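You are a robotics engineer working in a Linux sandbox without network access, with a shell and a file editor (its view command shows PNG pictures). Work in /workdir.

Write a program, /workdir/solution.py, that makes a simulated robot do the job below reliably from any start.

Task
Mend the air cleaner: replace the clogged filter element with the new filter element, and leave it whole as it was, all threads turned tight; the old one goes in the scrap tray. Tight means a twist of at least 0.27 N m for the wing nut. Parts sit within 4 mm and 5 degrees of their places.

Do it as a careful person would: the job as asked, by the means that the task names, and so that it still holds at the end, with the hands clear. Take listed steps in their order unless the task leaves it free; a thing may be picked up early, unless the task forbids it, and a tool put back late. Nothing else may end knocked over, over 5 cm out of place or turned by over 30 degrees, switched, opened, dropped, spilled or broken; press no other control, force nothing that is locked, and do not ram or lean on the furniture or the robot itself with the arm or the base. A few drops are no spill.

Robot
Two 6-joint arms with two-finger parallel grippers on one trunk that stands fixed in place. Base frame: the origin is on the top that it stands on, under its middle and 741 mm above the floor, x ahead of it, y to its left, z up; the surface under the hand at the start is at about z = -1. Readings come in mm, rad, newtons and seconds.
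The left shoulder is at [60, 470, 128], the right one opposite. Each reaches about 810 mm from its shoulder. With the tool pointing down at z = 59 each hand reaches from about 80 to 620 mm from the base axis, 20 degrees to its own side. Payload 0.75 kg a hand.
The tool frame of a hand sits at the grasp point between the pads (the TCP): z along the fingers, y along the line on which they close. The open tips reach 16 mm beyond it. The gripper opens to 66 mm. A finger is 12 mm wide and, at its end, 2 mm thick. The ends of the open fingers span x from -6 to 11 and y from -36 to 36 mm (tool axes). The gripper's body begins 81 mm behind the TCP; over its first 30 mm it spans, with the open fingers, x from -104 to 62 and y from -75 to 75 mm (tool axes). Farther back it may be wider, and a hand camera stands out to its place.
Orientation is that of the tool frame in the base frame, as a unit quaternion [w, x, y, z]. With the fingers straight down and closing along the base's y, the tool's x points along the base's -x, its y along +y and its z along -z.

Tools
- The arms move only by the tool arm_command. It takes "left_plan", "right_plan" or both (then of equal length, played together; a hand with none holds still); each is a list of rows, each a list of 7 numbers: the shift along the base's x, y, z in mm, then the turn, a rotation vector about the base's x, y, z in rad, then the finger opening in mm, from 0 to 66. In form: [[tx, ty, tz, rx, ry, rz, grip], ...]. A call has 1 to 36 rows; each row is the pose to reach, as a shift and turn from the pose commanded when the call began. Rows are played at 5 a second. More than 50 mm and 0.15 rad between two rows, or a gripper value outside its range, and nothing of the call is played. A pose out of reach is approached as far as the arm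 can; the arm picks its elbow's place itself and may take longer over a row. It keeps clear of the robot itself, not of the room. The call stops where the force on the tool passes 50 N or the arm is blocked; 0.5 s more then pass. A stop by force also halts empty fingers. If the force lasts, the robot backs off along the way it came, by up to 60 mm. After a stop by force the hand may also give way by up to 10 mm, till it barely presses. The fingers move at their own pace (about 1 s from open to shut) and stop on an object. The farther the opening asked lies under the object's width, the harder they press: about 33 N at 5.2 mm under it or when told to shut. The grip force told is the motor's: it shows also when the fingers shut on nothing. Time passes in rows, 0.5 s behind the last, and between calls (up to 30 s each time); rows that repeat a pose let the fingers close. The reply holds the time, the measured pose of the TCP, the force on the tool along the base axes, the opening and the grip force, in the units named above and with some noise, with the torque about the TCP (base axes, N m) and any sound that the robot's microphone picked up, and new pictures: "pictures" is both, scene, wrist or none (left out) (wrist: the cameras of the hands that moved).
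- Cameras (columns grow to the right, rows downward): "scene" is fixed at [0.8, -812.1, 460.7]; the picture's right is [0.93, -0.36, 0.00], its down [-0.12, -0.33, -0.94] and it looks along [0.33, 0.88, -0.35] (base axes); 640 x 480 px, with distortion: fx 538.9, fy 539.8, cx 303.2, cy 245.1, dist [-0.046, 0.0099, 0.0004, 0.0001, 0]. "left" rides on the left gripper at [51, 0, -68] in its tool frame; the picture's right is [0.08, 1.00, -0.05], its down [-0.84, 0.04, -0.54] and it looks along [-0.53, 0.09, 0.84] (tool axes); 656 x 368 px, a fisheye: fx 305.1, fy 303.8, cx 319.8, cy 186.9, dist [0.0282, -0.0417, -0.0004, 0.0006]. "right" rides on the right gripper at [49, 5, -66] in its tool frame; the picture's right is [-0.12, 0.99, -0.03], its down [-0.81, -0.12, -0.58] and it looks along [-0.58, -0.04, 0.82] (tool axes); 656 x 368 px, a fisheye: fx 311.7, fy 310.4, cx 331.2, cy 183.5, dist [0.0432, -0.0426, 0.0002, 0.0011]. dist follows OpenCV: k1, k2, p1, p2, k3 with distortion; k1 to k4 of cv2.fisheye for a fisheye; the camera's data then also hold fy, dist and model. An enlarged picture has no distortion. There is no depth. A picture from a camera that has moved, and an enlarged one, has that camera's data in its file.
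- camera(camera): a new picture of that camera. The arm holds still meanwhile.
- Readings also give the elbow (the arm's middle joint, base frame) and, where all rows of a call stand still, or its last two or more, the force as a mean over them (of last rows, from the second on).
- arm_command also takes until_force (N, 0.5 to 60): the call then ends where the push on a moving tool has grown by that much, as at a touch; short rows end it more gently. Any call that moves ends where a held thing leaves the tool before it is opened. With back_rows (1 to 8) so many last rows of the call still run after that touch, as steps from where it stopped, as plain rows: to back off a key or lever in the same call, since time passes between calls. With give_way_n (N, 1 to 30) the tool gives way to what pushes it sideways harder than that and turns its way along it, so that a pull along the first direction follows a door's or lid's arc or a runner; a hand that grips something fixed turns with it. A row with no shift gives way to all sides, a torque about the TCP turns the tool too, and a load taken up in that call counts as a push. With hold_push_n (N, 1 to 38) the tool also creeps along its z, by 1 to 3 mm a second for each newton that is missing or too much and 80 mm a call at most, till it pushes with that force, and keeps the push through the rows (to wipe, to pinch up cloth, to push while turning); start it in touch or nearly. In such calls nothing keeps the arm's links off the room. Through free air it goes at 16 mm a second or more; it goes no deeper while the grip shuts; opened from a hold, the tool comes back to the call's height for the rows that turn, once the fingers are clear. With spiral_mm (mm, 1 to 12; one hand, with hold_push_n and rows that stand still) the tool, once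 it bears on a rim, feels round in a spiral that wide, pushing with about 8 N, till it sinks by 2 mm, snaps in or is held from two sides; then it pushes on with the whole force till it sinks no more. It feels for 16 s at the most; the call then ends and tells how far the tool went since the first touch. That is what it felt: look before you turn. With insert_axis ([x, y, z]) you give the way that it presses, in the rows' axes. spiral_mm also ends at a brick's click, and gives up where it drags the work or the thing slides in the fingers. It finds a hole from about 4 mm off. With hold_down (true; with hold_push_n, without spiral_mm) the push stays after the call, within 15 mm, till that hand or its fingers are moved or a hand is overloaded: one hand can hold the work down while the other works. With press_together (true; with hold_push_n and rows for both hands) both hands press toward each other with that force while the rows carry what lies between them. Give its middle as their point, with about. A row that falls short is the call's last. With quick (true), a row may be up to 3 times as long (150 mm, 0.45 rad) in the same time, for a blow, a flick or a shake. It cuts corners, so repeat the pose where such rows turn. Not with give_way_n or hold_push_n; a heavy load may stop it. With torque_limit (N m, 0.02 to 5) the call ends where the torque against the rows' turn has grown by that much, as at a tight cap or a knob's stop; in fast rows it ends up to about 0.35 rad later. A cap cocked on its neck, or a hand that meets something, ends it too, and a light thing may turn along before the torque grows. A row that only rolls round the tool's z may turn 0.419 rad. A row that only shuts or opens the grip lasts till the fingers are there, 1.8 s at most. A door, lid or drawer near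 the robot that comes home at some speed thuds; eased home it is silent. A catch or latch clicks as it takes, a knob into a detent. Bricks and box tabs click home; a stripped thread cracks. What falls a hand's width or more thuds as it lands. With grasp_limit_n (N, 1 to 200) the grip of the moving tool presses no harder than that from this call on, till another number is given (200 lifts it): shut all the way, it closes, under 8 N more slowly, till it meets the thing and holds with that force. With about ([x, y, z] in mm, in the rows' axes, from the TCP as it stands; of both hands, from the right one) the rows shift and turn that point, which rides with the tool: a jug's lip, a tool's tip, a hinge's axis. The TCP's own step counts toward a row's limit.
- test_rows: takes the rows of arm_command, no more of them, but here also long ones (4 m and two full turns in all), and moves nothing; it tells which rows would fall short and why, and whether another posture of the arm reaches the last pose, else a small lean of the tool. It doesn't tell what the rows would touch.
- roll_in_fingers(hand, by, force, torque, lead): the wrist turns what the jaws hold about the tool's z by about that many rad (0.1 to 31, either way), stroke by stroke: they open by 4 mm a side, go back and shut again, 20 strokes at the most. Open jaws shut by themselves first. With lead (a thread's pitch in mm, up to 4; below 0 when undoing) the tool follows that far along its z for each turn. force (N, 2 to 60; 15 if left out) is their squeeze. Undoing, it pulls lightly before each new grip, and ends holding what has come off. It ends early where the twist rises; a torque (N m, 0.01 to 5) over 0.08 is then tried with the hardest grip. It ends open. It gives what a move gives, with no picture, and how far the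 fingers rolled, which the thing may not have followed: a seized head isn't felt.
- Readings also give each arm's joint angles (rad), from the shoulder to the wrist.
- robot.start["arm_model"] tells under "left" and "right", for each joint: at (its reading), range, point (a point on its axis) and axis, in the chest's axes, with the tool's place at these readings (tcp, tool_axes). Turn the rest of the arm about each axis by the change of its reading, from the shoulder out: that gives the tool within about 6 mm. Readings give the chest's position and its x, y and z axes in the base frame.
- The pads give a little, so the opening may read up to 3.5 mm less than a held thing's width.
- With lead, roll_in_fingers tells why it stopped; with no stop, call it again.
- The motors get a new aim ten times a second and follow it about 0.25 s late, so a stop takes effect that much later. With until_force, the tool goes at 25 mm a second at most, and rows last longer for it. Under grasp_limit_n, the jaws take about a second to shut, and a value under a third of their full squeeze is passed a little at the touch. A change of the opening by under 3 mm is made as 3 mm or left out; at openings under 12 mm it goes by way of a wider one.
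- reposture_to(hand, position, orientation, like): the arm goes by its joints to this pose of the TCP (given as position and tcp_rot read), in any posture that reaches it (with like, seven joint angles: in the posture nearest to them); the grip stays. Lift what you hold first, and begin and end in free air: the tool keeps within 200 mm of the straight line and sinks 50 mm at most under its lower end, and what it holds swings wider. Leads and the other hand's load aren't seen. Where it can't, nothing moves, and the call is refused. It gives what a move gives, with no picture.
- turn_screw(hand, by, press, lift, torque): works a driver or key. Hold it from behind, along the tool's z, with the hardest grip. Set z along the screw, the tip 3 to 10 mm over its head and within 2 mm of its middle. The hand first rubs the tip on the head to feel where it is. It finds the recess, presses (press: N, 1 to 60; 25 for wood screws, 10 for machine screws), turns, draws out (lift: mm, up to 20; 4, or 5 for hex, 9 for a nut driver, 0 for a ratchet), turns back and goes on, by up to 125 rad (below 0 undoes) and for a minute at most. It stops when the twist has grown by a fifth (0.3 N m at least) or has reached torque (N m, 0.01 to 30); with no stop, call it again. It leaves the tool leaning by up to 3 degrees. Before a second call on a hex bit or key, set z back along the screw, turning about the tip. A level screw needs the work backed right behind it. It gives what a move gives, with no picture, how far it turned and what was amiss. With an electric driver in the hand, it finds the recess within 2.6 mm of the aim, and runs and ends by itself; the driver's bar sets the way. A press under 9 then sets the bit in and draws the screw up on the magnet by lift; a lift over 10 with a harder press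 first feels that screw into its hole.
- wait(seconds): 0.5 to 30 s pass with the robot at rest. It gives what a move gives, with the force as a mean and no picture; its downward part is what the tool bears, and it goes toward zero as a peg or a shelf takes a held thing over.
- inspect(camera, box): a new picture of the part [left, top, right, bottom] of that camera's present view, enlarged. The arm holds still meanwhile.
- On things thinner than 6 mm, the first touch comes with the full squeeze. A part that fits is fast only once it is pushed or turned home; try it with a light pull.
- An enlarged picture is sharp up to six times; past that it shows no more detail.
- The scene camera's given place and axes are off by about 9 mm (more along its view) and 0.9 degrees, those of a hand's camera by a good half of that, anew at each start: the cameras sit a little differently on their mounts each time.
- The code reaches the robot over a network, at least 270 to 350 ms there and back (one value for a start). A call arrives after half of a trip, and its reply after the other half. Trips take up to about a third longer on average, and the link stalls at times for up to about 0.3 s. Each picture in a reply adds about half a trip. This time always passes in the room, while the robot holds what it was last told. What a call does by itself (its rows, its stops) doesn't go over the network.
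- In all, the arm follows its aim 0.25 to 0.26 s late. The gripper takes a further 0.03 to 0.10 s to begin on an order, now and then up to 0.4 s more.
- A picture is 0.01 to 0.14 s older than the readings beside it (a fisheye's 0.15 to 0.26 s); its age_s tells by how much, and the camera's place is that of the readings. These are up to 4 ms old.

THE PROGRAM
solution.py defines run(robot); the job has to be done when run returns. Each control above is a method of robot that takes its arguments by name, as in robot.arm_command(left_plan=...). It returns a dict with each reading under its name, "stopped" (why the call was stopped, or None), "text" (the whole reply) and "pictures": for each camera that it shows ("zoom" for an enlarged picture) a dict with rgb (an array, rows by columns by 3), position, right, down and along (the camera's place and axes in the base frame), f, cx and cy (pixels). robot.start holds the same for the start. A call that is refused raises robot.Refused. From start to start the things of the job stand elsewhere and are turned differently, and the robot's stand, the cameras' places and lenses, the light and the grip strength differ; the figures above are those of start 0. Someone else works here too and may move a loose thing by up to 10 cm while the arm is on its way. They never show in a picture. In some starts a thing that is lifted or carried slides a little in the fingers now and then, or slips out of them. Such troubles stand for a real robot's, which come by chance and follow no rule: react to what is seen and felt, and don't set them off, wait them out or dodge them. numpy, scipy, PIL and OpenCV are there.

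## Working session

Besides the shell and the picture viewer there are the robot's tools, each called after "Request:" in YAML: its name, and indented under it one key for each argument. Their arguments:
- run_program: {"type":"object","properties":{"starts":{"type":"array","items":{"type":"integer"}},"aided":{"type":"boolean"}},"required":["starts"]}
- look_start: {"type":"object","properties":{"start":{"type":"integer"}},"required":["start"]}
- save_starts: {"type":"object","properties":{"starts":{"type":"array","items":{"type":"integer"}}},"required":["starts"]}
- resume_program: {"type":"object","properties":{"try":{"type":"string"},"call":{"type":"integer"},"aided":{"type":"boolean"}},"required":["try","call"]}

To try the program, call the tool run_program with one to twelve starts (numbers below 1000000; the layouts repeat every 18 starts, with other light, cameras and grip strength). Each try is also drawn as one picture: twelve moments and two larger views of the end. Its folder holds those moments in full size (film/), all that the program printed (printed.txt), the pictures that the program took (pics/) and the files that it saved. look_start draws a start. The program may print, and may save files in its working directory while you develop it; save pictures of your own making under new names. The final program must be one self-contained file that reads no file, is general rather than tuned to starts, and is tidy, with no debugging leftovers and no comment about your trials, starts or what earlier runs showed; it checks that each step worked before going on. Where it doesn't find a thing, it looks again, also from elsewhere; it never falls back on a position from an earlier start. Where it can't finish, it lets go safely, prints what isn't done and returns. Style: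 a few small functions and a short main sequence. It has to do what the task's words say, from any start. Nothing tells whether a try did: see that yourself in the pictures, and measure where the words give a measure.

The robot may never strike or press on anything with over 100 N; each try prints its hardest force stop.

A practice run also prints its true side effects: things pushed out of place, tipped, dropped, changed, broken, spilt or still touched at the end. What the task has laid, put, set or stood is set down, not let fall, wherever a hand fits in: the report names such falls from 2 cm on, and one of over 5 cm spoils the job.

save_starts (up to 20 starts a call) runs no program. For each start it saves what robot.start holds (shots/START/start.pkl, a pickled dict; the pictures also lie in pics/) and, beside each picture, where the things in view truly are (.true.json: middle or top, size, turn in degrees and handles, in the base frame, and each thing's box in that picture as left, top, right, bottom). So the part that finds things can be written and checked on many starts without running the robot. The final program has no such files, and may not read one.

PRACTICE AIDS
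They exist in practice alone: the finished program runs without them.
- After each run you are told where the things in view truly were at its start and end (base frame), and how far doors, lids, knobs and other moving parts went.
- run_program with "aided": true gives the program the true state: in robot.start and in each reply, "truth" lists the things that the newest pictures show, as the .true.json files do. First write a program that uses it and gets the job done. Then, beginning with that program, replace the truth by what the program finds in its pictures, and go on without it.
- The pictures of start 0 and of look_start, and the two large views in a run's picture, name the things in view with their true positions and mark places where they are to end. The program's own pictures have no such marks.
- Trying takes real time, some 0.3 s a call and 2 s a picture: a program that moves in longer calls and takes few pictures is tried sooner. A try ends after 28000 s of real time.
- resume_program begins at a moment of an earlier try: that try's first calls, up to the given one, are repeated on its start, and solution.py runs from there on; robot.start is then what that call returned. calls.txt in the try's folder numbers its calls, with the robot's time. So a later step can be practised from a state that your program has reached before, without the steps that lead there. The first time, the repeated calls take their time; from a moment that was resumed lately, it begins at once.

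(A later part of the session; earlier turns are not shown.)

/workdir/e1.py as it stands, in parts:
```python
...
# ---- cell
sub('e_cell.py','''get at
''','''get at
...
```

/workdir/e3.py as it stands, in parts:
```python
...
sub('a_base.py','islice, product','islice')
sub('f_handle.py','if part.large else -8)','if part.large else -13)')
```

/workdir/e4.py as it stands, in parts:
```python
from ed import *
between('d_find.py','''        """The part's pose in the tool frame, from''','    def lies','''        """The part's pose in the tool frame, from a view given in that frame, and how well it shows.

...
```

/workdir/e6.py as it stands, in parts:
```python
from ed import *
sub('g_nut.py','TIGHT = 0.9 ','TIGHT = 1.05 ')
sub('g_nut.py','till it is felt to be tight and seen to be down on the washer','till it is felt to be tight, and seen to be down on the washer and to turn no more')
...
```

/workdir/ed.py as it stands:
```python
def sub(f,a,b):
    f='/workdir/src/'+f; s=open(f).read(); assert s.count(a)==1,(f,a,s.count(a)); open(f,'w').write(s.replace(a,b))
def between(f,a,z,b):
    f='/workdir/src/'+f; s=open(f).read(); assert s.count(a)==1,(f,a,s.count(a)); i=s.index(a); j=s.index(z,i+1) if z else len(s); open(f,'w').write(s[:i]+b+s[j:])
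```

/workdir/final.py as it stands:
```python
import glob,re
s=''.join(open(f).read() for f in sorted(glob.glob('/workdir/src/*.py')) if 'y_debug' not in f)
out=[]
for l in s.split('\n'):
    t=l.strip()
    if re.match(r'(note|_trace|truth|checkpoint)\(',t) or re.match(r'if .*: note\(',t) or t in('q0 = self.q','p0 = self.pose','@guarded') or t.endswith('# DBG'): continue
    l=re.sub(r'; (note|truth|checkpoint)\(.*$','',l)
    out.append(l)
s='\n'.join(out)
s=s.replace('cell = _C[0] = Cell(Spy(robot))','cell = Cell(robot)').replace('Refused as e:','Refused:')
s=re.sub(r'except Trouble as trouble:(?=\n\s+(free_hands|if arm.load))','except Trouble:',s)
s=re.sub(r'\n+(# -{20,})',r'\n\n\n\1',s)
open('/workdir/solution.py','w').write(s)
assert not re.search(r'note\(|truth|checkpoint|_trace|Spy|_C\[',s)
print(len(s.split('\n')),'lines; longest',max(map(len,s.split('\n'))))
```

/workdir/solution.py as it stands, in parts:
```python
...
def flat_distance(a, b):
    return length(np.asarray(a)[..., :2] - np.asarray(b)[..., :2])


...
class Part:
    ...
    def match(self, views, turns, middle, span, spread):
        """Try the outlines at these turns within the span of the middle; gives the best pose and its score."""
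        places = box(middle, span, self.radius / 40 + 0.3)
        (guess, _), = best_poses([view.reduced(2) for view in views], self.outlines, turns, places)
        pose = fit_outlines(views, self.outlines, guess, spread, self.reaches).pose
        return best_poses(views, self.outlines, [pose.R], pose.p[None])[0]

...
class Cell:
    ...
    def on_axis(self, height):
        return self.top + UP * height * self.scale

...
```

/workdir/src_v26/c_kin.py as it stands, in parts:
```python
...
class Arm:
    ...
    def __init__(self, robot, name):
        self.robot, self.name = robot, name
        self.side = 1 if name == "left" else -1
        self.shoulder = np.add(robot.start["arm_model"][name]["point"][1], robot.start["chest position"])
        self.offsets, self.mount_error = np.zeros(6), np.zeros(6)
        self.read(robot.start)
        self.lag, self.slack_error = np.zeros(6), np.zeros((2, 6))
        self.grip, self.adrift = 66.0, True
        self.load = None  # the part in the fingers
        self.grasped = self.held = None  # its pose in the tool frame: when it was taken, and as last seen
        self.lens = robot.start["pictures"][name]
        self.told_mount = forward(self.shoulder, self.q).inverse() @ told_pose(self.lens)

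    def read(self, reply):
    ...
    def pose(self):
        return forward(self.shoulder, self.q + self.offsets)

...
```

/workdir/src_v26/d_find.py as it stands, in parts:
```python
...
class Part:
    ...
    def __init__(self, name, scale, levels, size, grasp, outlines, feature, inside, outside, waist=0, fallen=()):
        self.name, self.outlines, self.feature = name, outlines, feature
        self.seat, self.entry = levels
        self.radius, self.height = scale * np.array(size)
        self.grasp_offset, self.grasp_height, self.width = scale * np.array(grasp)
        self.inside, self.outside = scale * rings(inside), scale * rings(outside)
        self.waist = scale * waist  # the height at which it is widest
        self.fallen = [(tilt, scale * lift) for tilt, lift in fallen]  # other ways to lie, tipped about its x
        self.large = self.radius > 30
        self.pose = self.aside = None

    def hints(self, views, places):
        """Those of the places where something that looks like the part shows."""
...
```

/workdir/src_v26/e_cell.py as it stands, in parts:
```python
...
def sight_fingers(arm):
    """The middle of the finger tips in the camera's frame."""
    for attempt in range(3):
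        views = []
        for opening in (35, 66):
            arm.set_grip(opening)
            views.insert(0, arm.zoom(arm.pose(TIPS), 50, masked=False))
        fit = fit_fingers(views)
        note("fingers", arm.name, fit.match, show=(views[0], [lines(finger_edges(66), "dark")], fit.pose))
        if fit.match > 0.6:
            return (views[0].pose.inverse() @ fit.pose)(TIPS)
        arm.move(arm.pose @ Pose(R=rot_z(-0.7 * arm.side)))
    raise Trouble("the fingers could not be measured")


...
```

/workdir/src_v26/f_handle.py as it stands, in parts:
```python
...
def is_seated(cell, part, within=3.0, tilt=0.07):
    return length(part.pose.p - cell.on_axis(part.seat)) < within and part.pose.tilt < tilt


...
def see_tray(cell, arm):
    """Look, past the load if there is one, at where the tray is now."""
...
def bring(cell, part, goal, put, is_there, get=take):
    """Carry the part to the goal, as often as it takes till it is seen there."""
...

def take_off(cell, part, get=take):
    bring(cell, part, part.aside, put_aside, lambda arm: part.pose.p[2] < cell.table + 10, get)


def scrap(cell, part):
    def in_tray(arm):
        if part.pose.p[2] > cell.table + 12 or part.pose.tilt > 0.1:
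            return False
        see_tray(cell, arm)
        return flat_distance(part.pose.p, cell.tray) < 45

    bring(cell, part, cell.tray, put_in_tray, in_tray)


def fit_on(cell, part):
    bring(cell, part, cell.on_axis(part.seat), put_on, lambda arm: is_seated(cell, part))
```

```bash
cd /workdir && cat > e7.py <<'E'
from ed import *
sub('c_kin.py','''                self.load = None
                raise''','''                self.load, part.fell = None, True
                raise''')
sub('c_kin.py','''        self.grasped = self.held

''','''        self.grasped, part.fell = self.held, False

''')
sub('d_find.py','''        self.pose = self.aside = None
''','''        self.pose = self.aside = None
        self.fell = False  # whether it slipped out of the fingers and has not been taken up since
''')
between('f_handle.py','def take_off(',None,'''def take_off(cell, part, get=take):
    def on_table(arm):
        return not part.fell and part.pose.p[2] < cell.table + 10

    bring(cell, part, part.aside, put_aside, on_table, get)


def scrap(cell, part):
    def in_tray(arm):
        if part.fell or part.pose.p[2] > cell.table + 12 or part.pose.tilt > 0.1:
            return False
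        see_tray(cell, arm)
        return flat_distance(part.pose.p, cell.tray) < 45

    bring(cell, part, cell.tray, put_in_tray, in_tray)


def fit_on(cell, part):
    bring(cell, part, cell.on_axis(part.seat), put_on, lambda arm: not part.fell and is_seated(cell, part))
''')
E
python3 e7.py && ./build.sh && python3 final.py && python3 -c "import solution" && (python3 -m pyflakes solution.py 2>&1 | head); python3 - <<'E'
import ast,re
s=open('/workdir/solution.py').read(); t=ast.parse(s)
names=[n.name for n in ast.walk(t) if isinstance(n,(ast.FunctionDef,ast.ClassDef))]+[x.id for n in t.body if isinstance(n,ast.Assign) for tg in n.targets for x in ast.walk(tg) if isinstance(x,ast.Name)]
print('unused',[n for n in set(names) if len(re.findall(r'\b'+n+r'\b',s))<2 and not n.startswith('__')])
for f in ast.walk(t):
    if isinstance(f,ast.FunctionDef):
        st={x.id for x in ast.walk(f) if isinstance(x,ast.Name) and isinstance(x.ctx,ast.Store)}|{a.arg for a in f.args.args}
        ld={x.id for x in ast.walk(f) if isinstance(x,ast.Name) and isinstance(x.ctx,ast.Load)}
        if st-ld-{'_','self'}: print(f.name,st-ld-{'_','self'})
E
sed -n '/^def locate/,/^def check_hold/p; /^def free_hands/,/^def take_off/p; /^def comes_off/,/^def hover/p; /^def turn_home/,$p' solution.py
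```

```text
1490 lines; longest 119
python3.13: No module named pyflakes
unused []
best_poses {'score'}
sight_fingers {'attempt'}
close_on {'pose'}
on_table {'arm'}
def locate(cell, part, goal):
    """Find the part anew, and give the arm that suits it and the goal best."""
    for _ in range(3):
        try:
            for place in likely_places(cell, part):
                arm = cell.nearest_arm(place, goal)
                if flat_distance(arm.shoulder, place) < FULL_REACH and look_closely(cell, arm, part, place):
                    return arm
        except Trouble:
            free_hands(cell)
    raise Trouble(f"the {part.name} was not found")


def check_hold(arm):
def free_hands(cell):
    """Put down what the hands hold, and take them up."""
    for arm in cell.arms:
        try:
            if arm.load:
                put_aside(cell, arm)
        except Trouble:
            if arm.load:
                raise
        if arm.pose.p[2] < 230:
            arm.set_grip(max(arm.opening + 16, 36))
            arm.move(arm.eased(arm.pose.raised(45)), step=8)


def bring(cell, part, goal, put, is_there, get=take):
    """Carry the part to the goal, as often as it takes till it is seen there."""
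    for _ in range(9):
        arm = locate(cell, part, goal)
        try:
            if part.pose.tilt > 1:
                stand_up(cell, arm, part)
            elif is_there(arm):
                return
            else:
                get(cell, arm, part, goal)
                put(cell, arm)
        except Trouble:
            free_hands(cell)
    raise Trouble(f"the {part.name} could not be brought to its place")


def take_off(cell, part, get=take):
def comes_off(arm, nut, pull=17):
    """Try the gripped nut with a light pull (N, friction included), and lift it clear of the stud if it gives."""
    start, arm.load = arm.pose, None
    for rise in range(1, 40, 2):
        whole = arm.move(arm.eased(start.raised(rise), PADS, 0.45), step=3, contact=True)
        risen, gripped = arm.pose.p[2] - start.p[2], arm.opening > 0.7 * nut.width
        if not whole or not gripped or arm.support < -pull:
            break
        if risen > 14:
            arm.has(nut, start)
            return True
    if gripped and risen > 2:
        arm.move(start, step=3, contact=True)
    return False


def hover_over_nut(cell, arm, nut):
def turn_home(cell, arm, nut):
    """One stroke, in short steps once the nut bears; gives the greatest twist."""
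    foot, roll = grip_nut(cell, arm, nut, 1)
    twist = 0
    while roll < END_ROLL and twist < TIGHT and 0.7 * nut.width < arm.opening < 1.6 * nut.width:
        goal = min(roll + (0.35 if twist < 0.16 else 0.06), END_ROLL)
        roll_nut(cell, arm, foot, roll, goal, usual_hold(nut))
        roll, twist = goal, max(twist, -arm.twist)
    arm.set_grip(ROUND_WINGS)
    return twist


def tighten(cell, nut):
    """Turn the nut till it is felt to be tight, and seen to be down on the washer and to turn no more."""
    arm = cell.nearest_arm(cell.top)
    hover_over_nut(cell, arm, nut)
    for _ in range(24):
        before = nut.pose.yaw
        twist = turn_home(cell, arm, nut)
        if not see_nut(cell, arm, nut):
            hover_over_nut(cell, arm, nut)
        if twist >= TIGHT and abs(wrap(nut.pose.yaw - before, np.pi)) < 0.1:
            if not is_seated(cell, nut, 2.5):
                raise Trouble("the wing nut binds above its seat")
            return
    raise Trouble("the wing nut would not tighten")


# ---------------------------------------------------------------- the job

def survey(cell):
    """Measure the arms and find the cleaner, the tray, the new element and room for the parts."""
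    find_cleaner(cell)
    calibrate(cell)
    cell.parts = nut, washer, lid, old, new = make_parts(cell.scale)
    for part in (nut, washer, lid, old):
        part.pose = Pose(cell.on_axis(part.seat))
    find_tray(cell)
    locate(cell, new, cell.top)
    choose_places(cell, cell.nearest_arm(cell.top), [lid, nut, washer])
    return cell.parts


def withdraw(cell):
    free_hands(cell)
    for arm in sorted(cell.arms, key=lambda arm: arm.pose.p[2]):
        park(arm)


def run(robot):
    cell = Cell(robot)
    steps = []
    try:
        nut, washer, lid, old, new = survey(cell)
        steps = [(unscrew, nut), (take_off, washer), (take_off, lid), (scrap, old),
                 (fit_on, new), (fit_on, lid), (fit_on, washer), (screw_on, nut), (tighten, nut)]
        while steps:
            step, part = steps[0]
            step(cell, part)
            steps.pop(0)
    except (Trouble, robot.Refused) as trouble:
        left = [f"{step.__name__.replace('_', ' ')} the {part.name}" for step, part in steps]
        print(f"Stopped: {trouble}. Not done: {', '.join(left) or 'the whole job'}.")
    try:
        withdraw(cell)
    except (Trouble, robot.Refused) as trouble:
        print(f"The hands are not clear: {trouble}.")
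```

```bash
cd /workdir && python3 - <<'E'
from ed import *
sub('e_cell.py','for attempt in range(3)','for _ in range(3)')
sub('g_nut.py','is_seated(cell, nut, 2.5)','is_seated(cell, nut, 3.5)')
s=open('final.py').read()
s=s.replace("s=re.sub(r'except Trouble","s=s.replace('pose, score = part.match([view], [part.pose.R]','_, score = part.match([view], [part.pose.R]')\ns=re.sub(r'except Trouble",1)
open('final.py','w').write(s)
E
./build.sh && python3 final.py && python3 -c "import solution" && cp solution.py final_v2.py; grep -n "#" solution.py | grep -v "# ---" | cut -c1-150
```

```text
1490 lines; longest 119
381:FULL_REACH = 700  # from the shoulder, with the hand leaning out
383:TIPS = np.array([TIP_X, 0, TIP_Z])  # middle of the finger tips in the tool frame
442:        self.load = None  # the part in the fingers
443:        self.grasped = self.held = None  # its pose in the tool frame: when it was taken, and as last seen
631:# Design units. Heights on the cleaner count from the top of its lid; circles are (radius, height).
637:TRAY_HEIGHT = 32  # mm
652:        self.waist = scale * waist  # the height at which it is widest
653:        self.fallen = [(tilt, scale * lift) for tilt, lift in fallen]  # other ways to lie, tipped about its x
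656:        self.fell = False  # whether it slipped out of the fingers and has not been taken up since
786:        self.top = None  # where the top of the seated lid is
787:        self.tray = None  # the middle of the tray's rim
789:        self.open_table = None  # the places on the table that a hand can get at
790:        self.clutter = KDTree([[0, 0]])  # where things that are no part of the job stand
961:IMPOSSIBLE = 100  # the cost of a pose that is out of reach or blocked
1316:TIGHT = 1.05  # N m as read; well over the 0.27 asked for, since the reading includes friction
1317:ROUND_WINGS = 60  # opening at which the fingers pass round the wings
```

Request:
run_program:
  starts: [100,101,102,103,104,105,106,107,108,109,110,111]

```text
start 100: the program ran to its end; ended at 1288 s after 752 calls; force stops 0; side effects: none; picture: runs/027_start100/film.png
truly, at the start (base frame, mm): new filter element middle [227.0, -280.0, 20.0], turned -167.0 degrees; air cleaner lid middle [277.0, -77.0, 129.0], turned -83.0 degrees; sealing washer middle [277.0, -77.0, 148.0], turned -83.0 degrees; wing nut middle [277.0, -77.0, 164.0], turned 50.0 degrees; clogged filter element middle [277.0, -77.0, 101.0], turned -83.0 degrees; scrap top [214.0, 250.0, 2.0], turned -84.0 degrees; air cleaner leaflet middle [535.0, -262.0, 133.0], turned -87.0 degrees; scrap tray middle [214.0, 250.0, 15.0], turned -84.0 degrees
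truly, at the end (base frame, mm): new filter element middle [277.0, -76.0, 101.0], turned -177.0 degrees; air cleaner lid middle [277.0, -76.0, 129.0], turned -83.0 degrees; sealing washer middle [277.0, -77.0, 148.0], turned -89.0 degrees; wing nut middle [277.0, -77.0, 163.0], turned -55.0 degrees; clogged filter element middle [213.0, 242.0, 24.0], turned -142.0 degrees; scrap top [215.0, 250.0, 2.0], turned -84.0 degrees; scrap tray middle [215.0, 250.0, 15.0], turned -84.0 degrees; air cleaner leaflet middle [535.0, -262.0, 133.0], turned -87.0 degrees

start 101: the program ran to its end; ended at 1630 s after 944 calls; force stops 1, the hardest at 50 N; side effects: none; picture: runs/027_start101/film.png
truly, at the start (base frame, mm): new filter element middle [235.0, -315.0, 13.0], turned 39.0 degrees; air cleaner lid middle [313.0, 20.0, 121.0], turned -95.0 degrees; sealing washer middle [313.0, 20.0, 140.0], turned -95.0 degrees; wing nut middle [313.0, 20.0, 155.0], turned -95.0 degrees; clogged filter element middle [313.0, 20.0, 93.0], turned -95.0 degrees; scrap top [327.0, 346.0, -5.0], turned -84.0 degrees; scrap tray middle [327.0, 346.0, 6.0], turned -84.0 degrees; air cleaner leaflet middle [571.0, -217.0, 124.0], turned -94.0 degrees
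truly, at the end (base frame, mm): new filter element middle [314.0, 21.0, 93.0], turned 101.0 degrees; air cleaner lid middle [312.0, 21.0, 121.0], turned -93.0 degrees; sealing washer middle [313.0, 20.0, 140.0], turned -90.0 degrees; wing nut middle [313.0, 20.0, 155.0], turned 121.0 degrees; clogged filter element middle [332.0, 350.0, 16.0], turned -47.0 degrees; scrap top [327.0, 346.0, -5.0], turned -84.0 degrees; scrap tray middle [327.0, 346.0, 6.0], turned -84.0 degrees

start 102: the program ran to its end; ended at 1274 s after 758 calls; force stops 0; side effects: none; picture: runs/027_start102/film.png
truly, at the start (base frame, mm): new filter element middle [324.0, -290.0, 17.0], turned 177.0 degrees; air cleaner lid middle [296.0, -101.0, 115.0], turned -97.0 degrees; sealing washer middle [296.0, -101.0, 132.0], turned -97.0 degrees; wing nut middle [296.0, -101.0, 146.0], turned -97.0 degrees; clogged filter element middle [296.0, -101.0, 89.0], turned -97.0 degrees; scrap top [314.0, 219.0, 1.0], turned -102.0 degrees; scrap tray middle [314.0, 219.0, 12.0], turned -102.0 degrees; air cleaner leaflet middle [519.0, -423.0, 127.0], turned -109.0 degrees
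truly, at the end (base frame, mm): new filter element middle [297.0, -99.0, 89.0], turned 119.0 degrees; air cleaner lid middle [297.0, -100.0, 115.0], turned -77.0 degrees; sealing washer middle [296.0, -100.0, 132.0], turned -119.0 degrees; wing nut middle [296.0, -101.0, 146.0], turned -150.0 degrees; clogged filter element middle [323.0, 216.0, 21.0], turned -37.0 degrees; scrap top [314.0, 219.0, 1.0], turned -102.0 degrees; scrap tray middle [314.0, 219.0, 12.0], turned -102.0 degrees; air cleaner leaflet middle [519.0, -423.0, 127.0], turned -109.0 degrees

start 103: the program ran to its end; ended at 1200 s after 695 calls; force stops 0; side effects: none; picture: runs/027_start103/film.png
truly, at the start (base frame, mm): new filter element middle [291.0, 293.0, 13.0], turned -26.0 degrees; air cleaner lid middle [271.0, -45.0, 123.0], turned -101.0 degrees; sealing washer middle [271.0, -45.0, 142.0], turned -101.0 degrees; wing nut middle [271.0, -45.0, 158.0], turned -101.0 degrees; clogged filter element middle [271.0, -45.0, 94.0], turned -101.0 degrees; scrap top [155.0, -241.0, -6.0], turned -94.0 degrees; scrap tray middle [155.0, -241.0, 6.0], turned -94.0 degrees; air cleaner leaflet middle [500.0, -346.0, 129.0], turned -100.0 degrees
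truly, at the end (base frame, mm): new filter element middle [271.0, -45.0, 94.0], turned -26.0 degrees; air cleaner lid middle [271.0, -44.0, 123.0], turned -100.0 degrees; sealing washer middle [271.0, -44.0, 142.0], turned 89.0 degrees; wing nut middle [271.0, -45.0, 158.0], turned -116.0 degrees; clogged filter element middle [162.0, -240.0, 16.0], turned -100.0 degrees; scrap top [155.0, -241.0, -6.0], turned -94.0 degrees; scrap tray middle [155.0, -241.0, 6.0], turned -94.0 degrees; air cleaner leaflet middle [500.0, -346.0, 129.0], turned -100.0 degrees

start 104: the program ran to its end; ended at 1302 s after 747 calls; force stops 0; side effects: none; picture: runs/027_start104/film.png
truly, at the start (base frame, mm): new filter element middle [333.0, -396.0, 17.0], turned -103.0 degrees; air cleaner lid middle [384.0, -79.0, 130.0], turned -90.0 degrees; sealing washer middle [384.0, -79.0, 149.0], turned -90.0 degrees; wing nut middle [384.0, -79.0, 165.0], turned -90.0 degrees; clogged filter element middle [384.0, -79.0, 101.0], turned -90.0 degrees; scrap top [363.0, 249.0, -1.0], turned -83.0 degrees; scrap tray middle [363.0, 249.0, 10.0], turned -83.0 degrees; air cleaner leaflet middle [654.0, -264.0, 118.0], turned -111.0 degrees
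truly, at the end (base frame, mm): new filter element middle [386.0, -78.0, 101.0], turned -84.0 degrees; air cleaner lid middle [385.0, -79.0, 130.0], turned -80.0 degrees; sealing washer middle [385.0, -79.0, 149.0], turned 135.0 degrees; wing nut middle [384.0, -79.0, 165.0], turned -20.0 degrees; clogged filter element middle [367.0, 253.0, 21.0], turned -38.0 degrees; scrap top [363.0, 249.0, -1.0], turned -83.0 degrees; scrap tray middle [363.0, 249.0, 10.0], turned -83.0 degrees

start 105: the program ran to its end; ended at 1416 s after 799 calls; force stops 0; side effects: none; picture: runs/027_start105/film.png
truly, at the start (base frame, mm): new filter element middle [136.0, -234.0, 16.0], turned 109.0 degrees; air cleaner lid middle [255.0, -48.0, 124.0], turned -87.0 degrees; sealing washer middle [255.0, -48.0, 142.0], turned -87.0 degrees; wing nut middle [255.0, -48.0, 157.0], turned -87.0 degrees; clogged filter element middle [255.0, -48.0, 96.0], turned -87.0 degrees; scrap top [229.0, 267.0, -1.0], turned -100.0 degrees; scrap tray middle [229.0, 267.0, 11.0], turned -100.0 degrees; air cleaner leaflet middle [488.0, -352.0, 132.0], turned -93.0 degrees
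truly, at the end (base frame, mm): new filter element middle [255.0, -46.0, 96.0], turned 102.0 degrees; air cleaner lid middle [255.0, -47.0, 124.0], turned -90.0 degrees; sealing washer middle [255.0, -48.0, 142.0], turned -89.0 degrees; wing nut middle [255.0, -48.0, 157.0], turned -106.0 degrees; clogged filter element middle [234.0, 266.0, 20.0], turned -7.0 degrees; scrap top [229.0, 267.0, -1.0], turned -100.0 degrees; scrap tray middle [229.0, 267.0, 11.0], turned -100.0 degrees; air cleaner leaflet middle [488.0, -352.0, 132.0], turned -93.0 degrees

start 106: the program ran to its end; ended at 1327 s after 770 calls; force stops 0; side effects: none; picture: runs/027_start106/film.png
truly, at the start (base frame, mm): new filter element middle [215.0, -268.0, 19.0], turned -7.0 degrees; air cleaner lid middle [313.0, -126.0, 131.0], turned -101.0 degrees; sealing washer middle [313.0, -126.0, 150.0], turned -101.0 degrees; wing nut middle [313.0, -126.0, 166.0], turned -101.0 degrees; clogged filter element middle [313.0, -126.0, 102.0], turned -101.0 degrees; scrap top [359.0, 216.0, 1.0], turned -113.0 degrees; air cleaner leaflet middle [537.0, -349.0, 123.0], turned -113.0 degrees; scrap tray middle [359.0, 216.0, 13.0], turned -113.0 degrees
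truly, at the end (base frame, mm): new filter element middle [311.0, -126.0, 102.0], turned -9.0 degrees; air cleaner lid middle [313.0, -126.0, 131.0], turned -102.0 degrees; sealing washer middle [313.0, -125.0, 150.0], turned -82.0 degrees; wing nut middle [313.0, -126.0, 166.0], turned -21.0 degrees; clogged filter element middle [363.0, 219.0, 23.0], turned -49.0 degrees; scrap top [360.0, 215.0, 1.0], turned -113.0 degrees; scrap tray middle [360.0, 215.0, 13.0], turned -113.0 degrees; air cleaner leaflet middle [537.0, -349.0, 123.0], turned -113.0 degrees

start 107: the program ran to its end; ended at 1384 s after 778 calls; force stops 0; side effects: none; picture: runs/027_start107/film.png
truly, at the start (base frame, mm): new filter element middle [138.0, -307.0, 13.0], turned 85.0 degrees; air cleaner lid middle [328.0, -98.0, 126.0], turned -99.0 degrees; sealing washer middle [328.0, -98.0, 145.0], turned -99.0 degrees; wing nut middle [328.0, -98.0, 163.0], turned 144.0 degrees; clogged filter element middle [328.0, -98.0, 97.0], turned -99.0 degrees; scrap top [354.0, 252.0, -5.0], turned -101.0 degrees; air cleaner leaflet middle [501.0, -402.0, 114.0], turned -106.0 degrees; scrap tray middle [354.0, 252.0, 7.0], turned -101.0 degrees
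truly, at the end (base frame, mm): new filter element middle [328.0, -96.0, 97.0], turned 115.0 degrees; air cleaner lid middle [327.0, -97.0, 126.0], turned -104.0 degrees; sealing washer middle [327.0, -98.0, 145.0], turned -108.0 degrees; wing nut middle [328.0, -98.0, 161.0], turned -61.0 degrees; clogged filter element middle [360.0, 254.0, 17.0], turned -50.0 degrees; scrap top [354.0, 252.0, -5.0], turned -101.0 degrees; air cleaner leaflet middle [501.0, -402.0, 114.0], turned -106.0 degrees; scrap tray middle [354.0, 252.0, 7.0], turned -101.0 degrees

start 108: the program ran to its end; ended at 1251 s after 746 calls; force stops 0; side effects: none; picture: runs/027_start108/film.png
truly, at the start (base frame, mm): new filter element middle [195.0, -300.0, 18.0], turned 165.0 degrees; air cleaner lid middle [359.0, -46.0, 116.0], turned -101.0 degrees; sealing washer middle [359.0, -46.0, 133.0], turned -101.0 degrees; wing nut middle [359.0, -46.0, 146.0], turned -101.0 degrees; clogged filter element middle [359.0, -46.0, 91.0], turned -101.0 degrees; scrap top [385.0, 304.0, 3.0], turned -114.0 degrees; air cleaner leaflet middle [596.0, -249.0, 133.0], turned -103.0 degrees; scrap tray middle [385.0, 304.0, 16.0], turned -114.0 degrees
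truly, at the end (base frame, mm): new filter element middle [359.0, -44.0, 91.0], turned -171.0 degrees; air cleaner lid middle [359.0, -46.0, 116.0], turned -102.0 degrees; sealing washer middle [359.0, -46.0, 133.0], turned -10.0 degrees; wing nut middle [359.0, -46.0, 146.0], turned -148.0 degrees; clogged filter element middle [390.0, 304.0, 23.0], turned 18.0 degrees; scrap tray middle [385.0, 304.0, 16.0], turned -114.0 degrees

start 109: the program ran to its end; ended at 1444 s after 810 calls; force stops 0; side effects: none; picture: runs/027_start109/film.png
truly, at the start (base frame, mm): new filter element middle [400.0, -213.0, 18.0], turned 64.0 degrees; air cleaner lid middle [371.0, -53.0, 117.0], turned -89.0 degrees; sealing washer middle [371.0, -53.0, 134.0], turned -89.0 degrees; wing nut middle [371.0, -53.0, 148.0], turned -89.0 degrees; clogged filter element middle [371.0, -53.0, 91.0], turned -89.0 degrees; scrap top [343.0, 283.0, 2.0], turned -88.0 degrees; scrap tray middle [343.0, 283.0, 13.0], turned -88.0 degrees; air cleaner leaflet middle [641.0, -190.0, 141.0], turned -91.0 degrees
truly, at the end (base frame, mm): new filter element middle [371.0, -53.0, 91.0], turned 83.0 degrees; air cleaner lid middle [370.0, -53.0, 117.0], turned -78.0 degrees; sealing washer middle [371.0, -53.0, 134.0], turned -98.0 degrees; wing nut middle [371.0, -53.0, 148.0], turned -33.0 degrees; clogged filter element middle [348.0, 286.0, 22.0], turned -28.0 degrees; scrap top [344.0, 282.0, 2.0], turned -88.0 degrees; scrap tray middle [344.0, 282.0, 13.0], turned -88.0 degrees

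start 110: the program ran to its end; ended at 1428 s after 830 calls; force stops 1, the hardest at 50 N; side effects: none; picture: runs/027_start110/film.png
truly, at the start (base frame, mm): new filter element middle [267.0, -240.0, 19.0], turned 62.0 degrees; air cleaner lid middle [340.0, 51.0, 128.0], turned -89.0 degrees; sealing washer middle [340.0, 51.0, 147.0], turned -89.0 degrees; wing nut middle [340.0, 51.0, 163.0], turned -34.0 degrees; clogged filter element middle [340.0, 51.0, 100.0], turned -89.0 degrees; scrap top [316.0, 375.0, 1.0], turned -75.0 degrees; scrap tray middle [316.0, 375.0, 12.0], turned -75.0 degrees; air cleaner leaflet middle [564.0, -210.0, 135.0], turned -82.0 degrees
truly, at the end (base frame, mm): new filter element middle [341.0, 52.0, 100.0], turned 104.0 degrees; air cleaner lid middle [340.0, 51.0, 128.0], turned -89.0 degrees; sealing washer middle [341.0, 51.0, 147.0], turned -89.0 degrees; wing nut middle [340.0, 51.0, 162.0], turned -54.0 degrees; clogged filter element middle [317.0, 382.0, 22.0], turned -48.0 degrees; scrap top [316.0, 375.0, 1.0], turned -75.0 degrees; scrap tray middle [316.0, 375.0, 12.0], turned -75.0 degrees

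start 111: the program ran to its end; ended at 1581 s after 888 calls; force stops 0; side effects: none; picture: runs/027_start111/film.png
truly, at the start (base frame, mm): new filter element middle [259.0, -286.0, 19.0], turned 173.0 degrees; air cleaner lid middle [382.0, 19.0, 125.0], turned -84.0 degrees; sealing washer middle [382.0, 19.0, 143.0], turned -84.0 degrees; wing nut middle [382.0, 19.0, 157.0], turned -84.0 degrees; clogged filter element middle [382.0, 19.0, 97.0], turned -84.0 degrees; scrap top [322.0, 362.0, 2.0], turned -77.0 degrees; scrap tray middle [322.0, 362.0, 13.0], turned -77.0 degrees
truly, at the end (base frame, mm): new filter element middle [384.0, 18.0, 97.0], turned -97.0 degrees; air cleaner lid middle [383.0, 19.0, 125.0], turned -87.0 degrees; sealing washer middle [382.0, 19.0, 143.0], turned -21.0 degrees; wing nut middle [382.0, 19.0, 157.0], turned 76.0 degrees; clogged filter element middle [325.0, 367.0, 23.0], turned 5.0 degrees; scrap top [324.0, 360.0, 2.0], turned -77.0 degrees; scrap tray middle [324.0, 360.0, 14.0], turned -77.0 degrees
```

```bash
cd /workdir && cmp solution.py final_v2.py && echo same; ls runs | tail -15; for d in runs/027_start*; do echo "== $d: $(wc -c < $d/printed.txt) bytes; $(wc -l < $d/calls.txt) calls"; head -c 400 $d/printed.txt; done; ls runs/027_start101; head -5 runs/027_start101/calls.txt
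```

```text
same
026_start59
026_start63
026_start67
027_start100
027_start101
027_start102
027_start103
027_start104
027_start105
027_start106
027_start107
027_start108
027_start109
027_start110
027_start111
== runs/027_start100: 0 bytes; 752 calls
== runs/027_start101: 0 bytes; 944 calls
== runs/027_start102: 0 bytes; 758 calls
== runs/027_start103: 0 bytes; 695 calls
== runs/027_start104: 0 bytes; 747 calls
== runs/027_start105: 0 bytes; 799 calls
== runs/027_start106: 0 bytes; 770 calls
== runs/027_start107: 0 bytes; 778 calls
== runs/027_start108: 0 bytes; 746 calls
== runs/027_start109: 0 bytes; 810 calls
== runs/027_start110: 0 bytes; 830 calls
== runs/027_start111: 0 bytes; 888 calls
calls.txt
film
film.png
pics
printed.txt
solution.py
1 0.9 s reposture_to
2 3.8 s arm_command
3 4.2 s inspect
4 5.4 s reposture_to
5 8.7 s arm_command
```

```bash
cd /workdir; ls src; wc -l src/*
```

```text
a_base.py
b_see.py
c_kin.py
d_find.py
e_cell.py
f_handle.py
g_nut.py
y_debug.py
z_main.py
  110 src/a_base.py
  265 src/b_see.py
  256 src/c_kin.py
  150 src/d_find.py
  185 src/e_cell.py
  370 src/f_handle.py
  143 src/g_nut.py
   73 src/y_debug.py
   42 src/z_main.py
 1594 total
```

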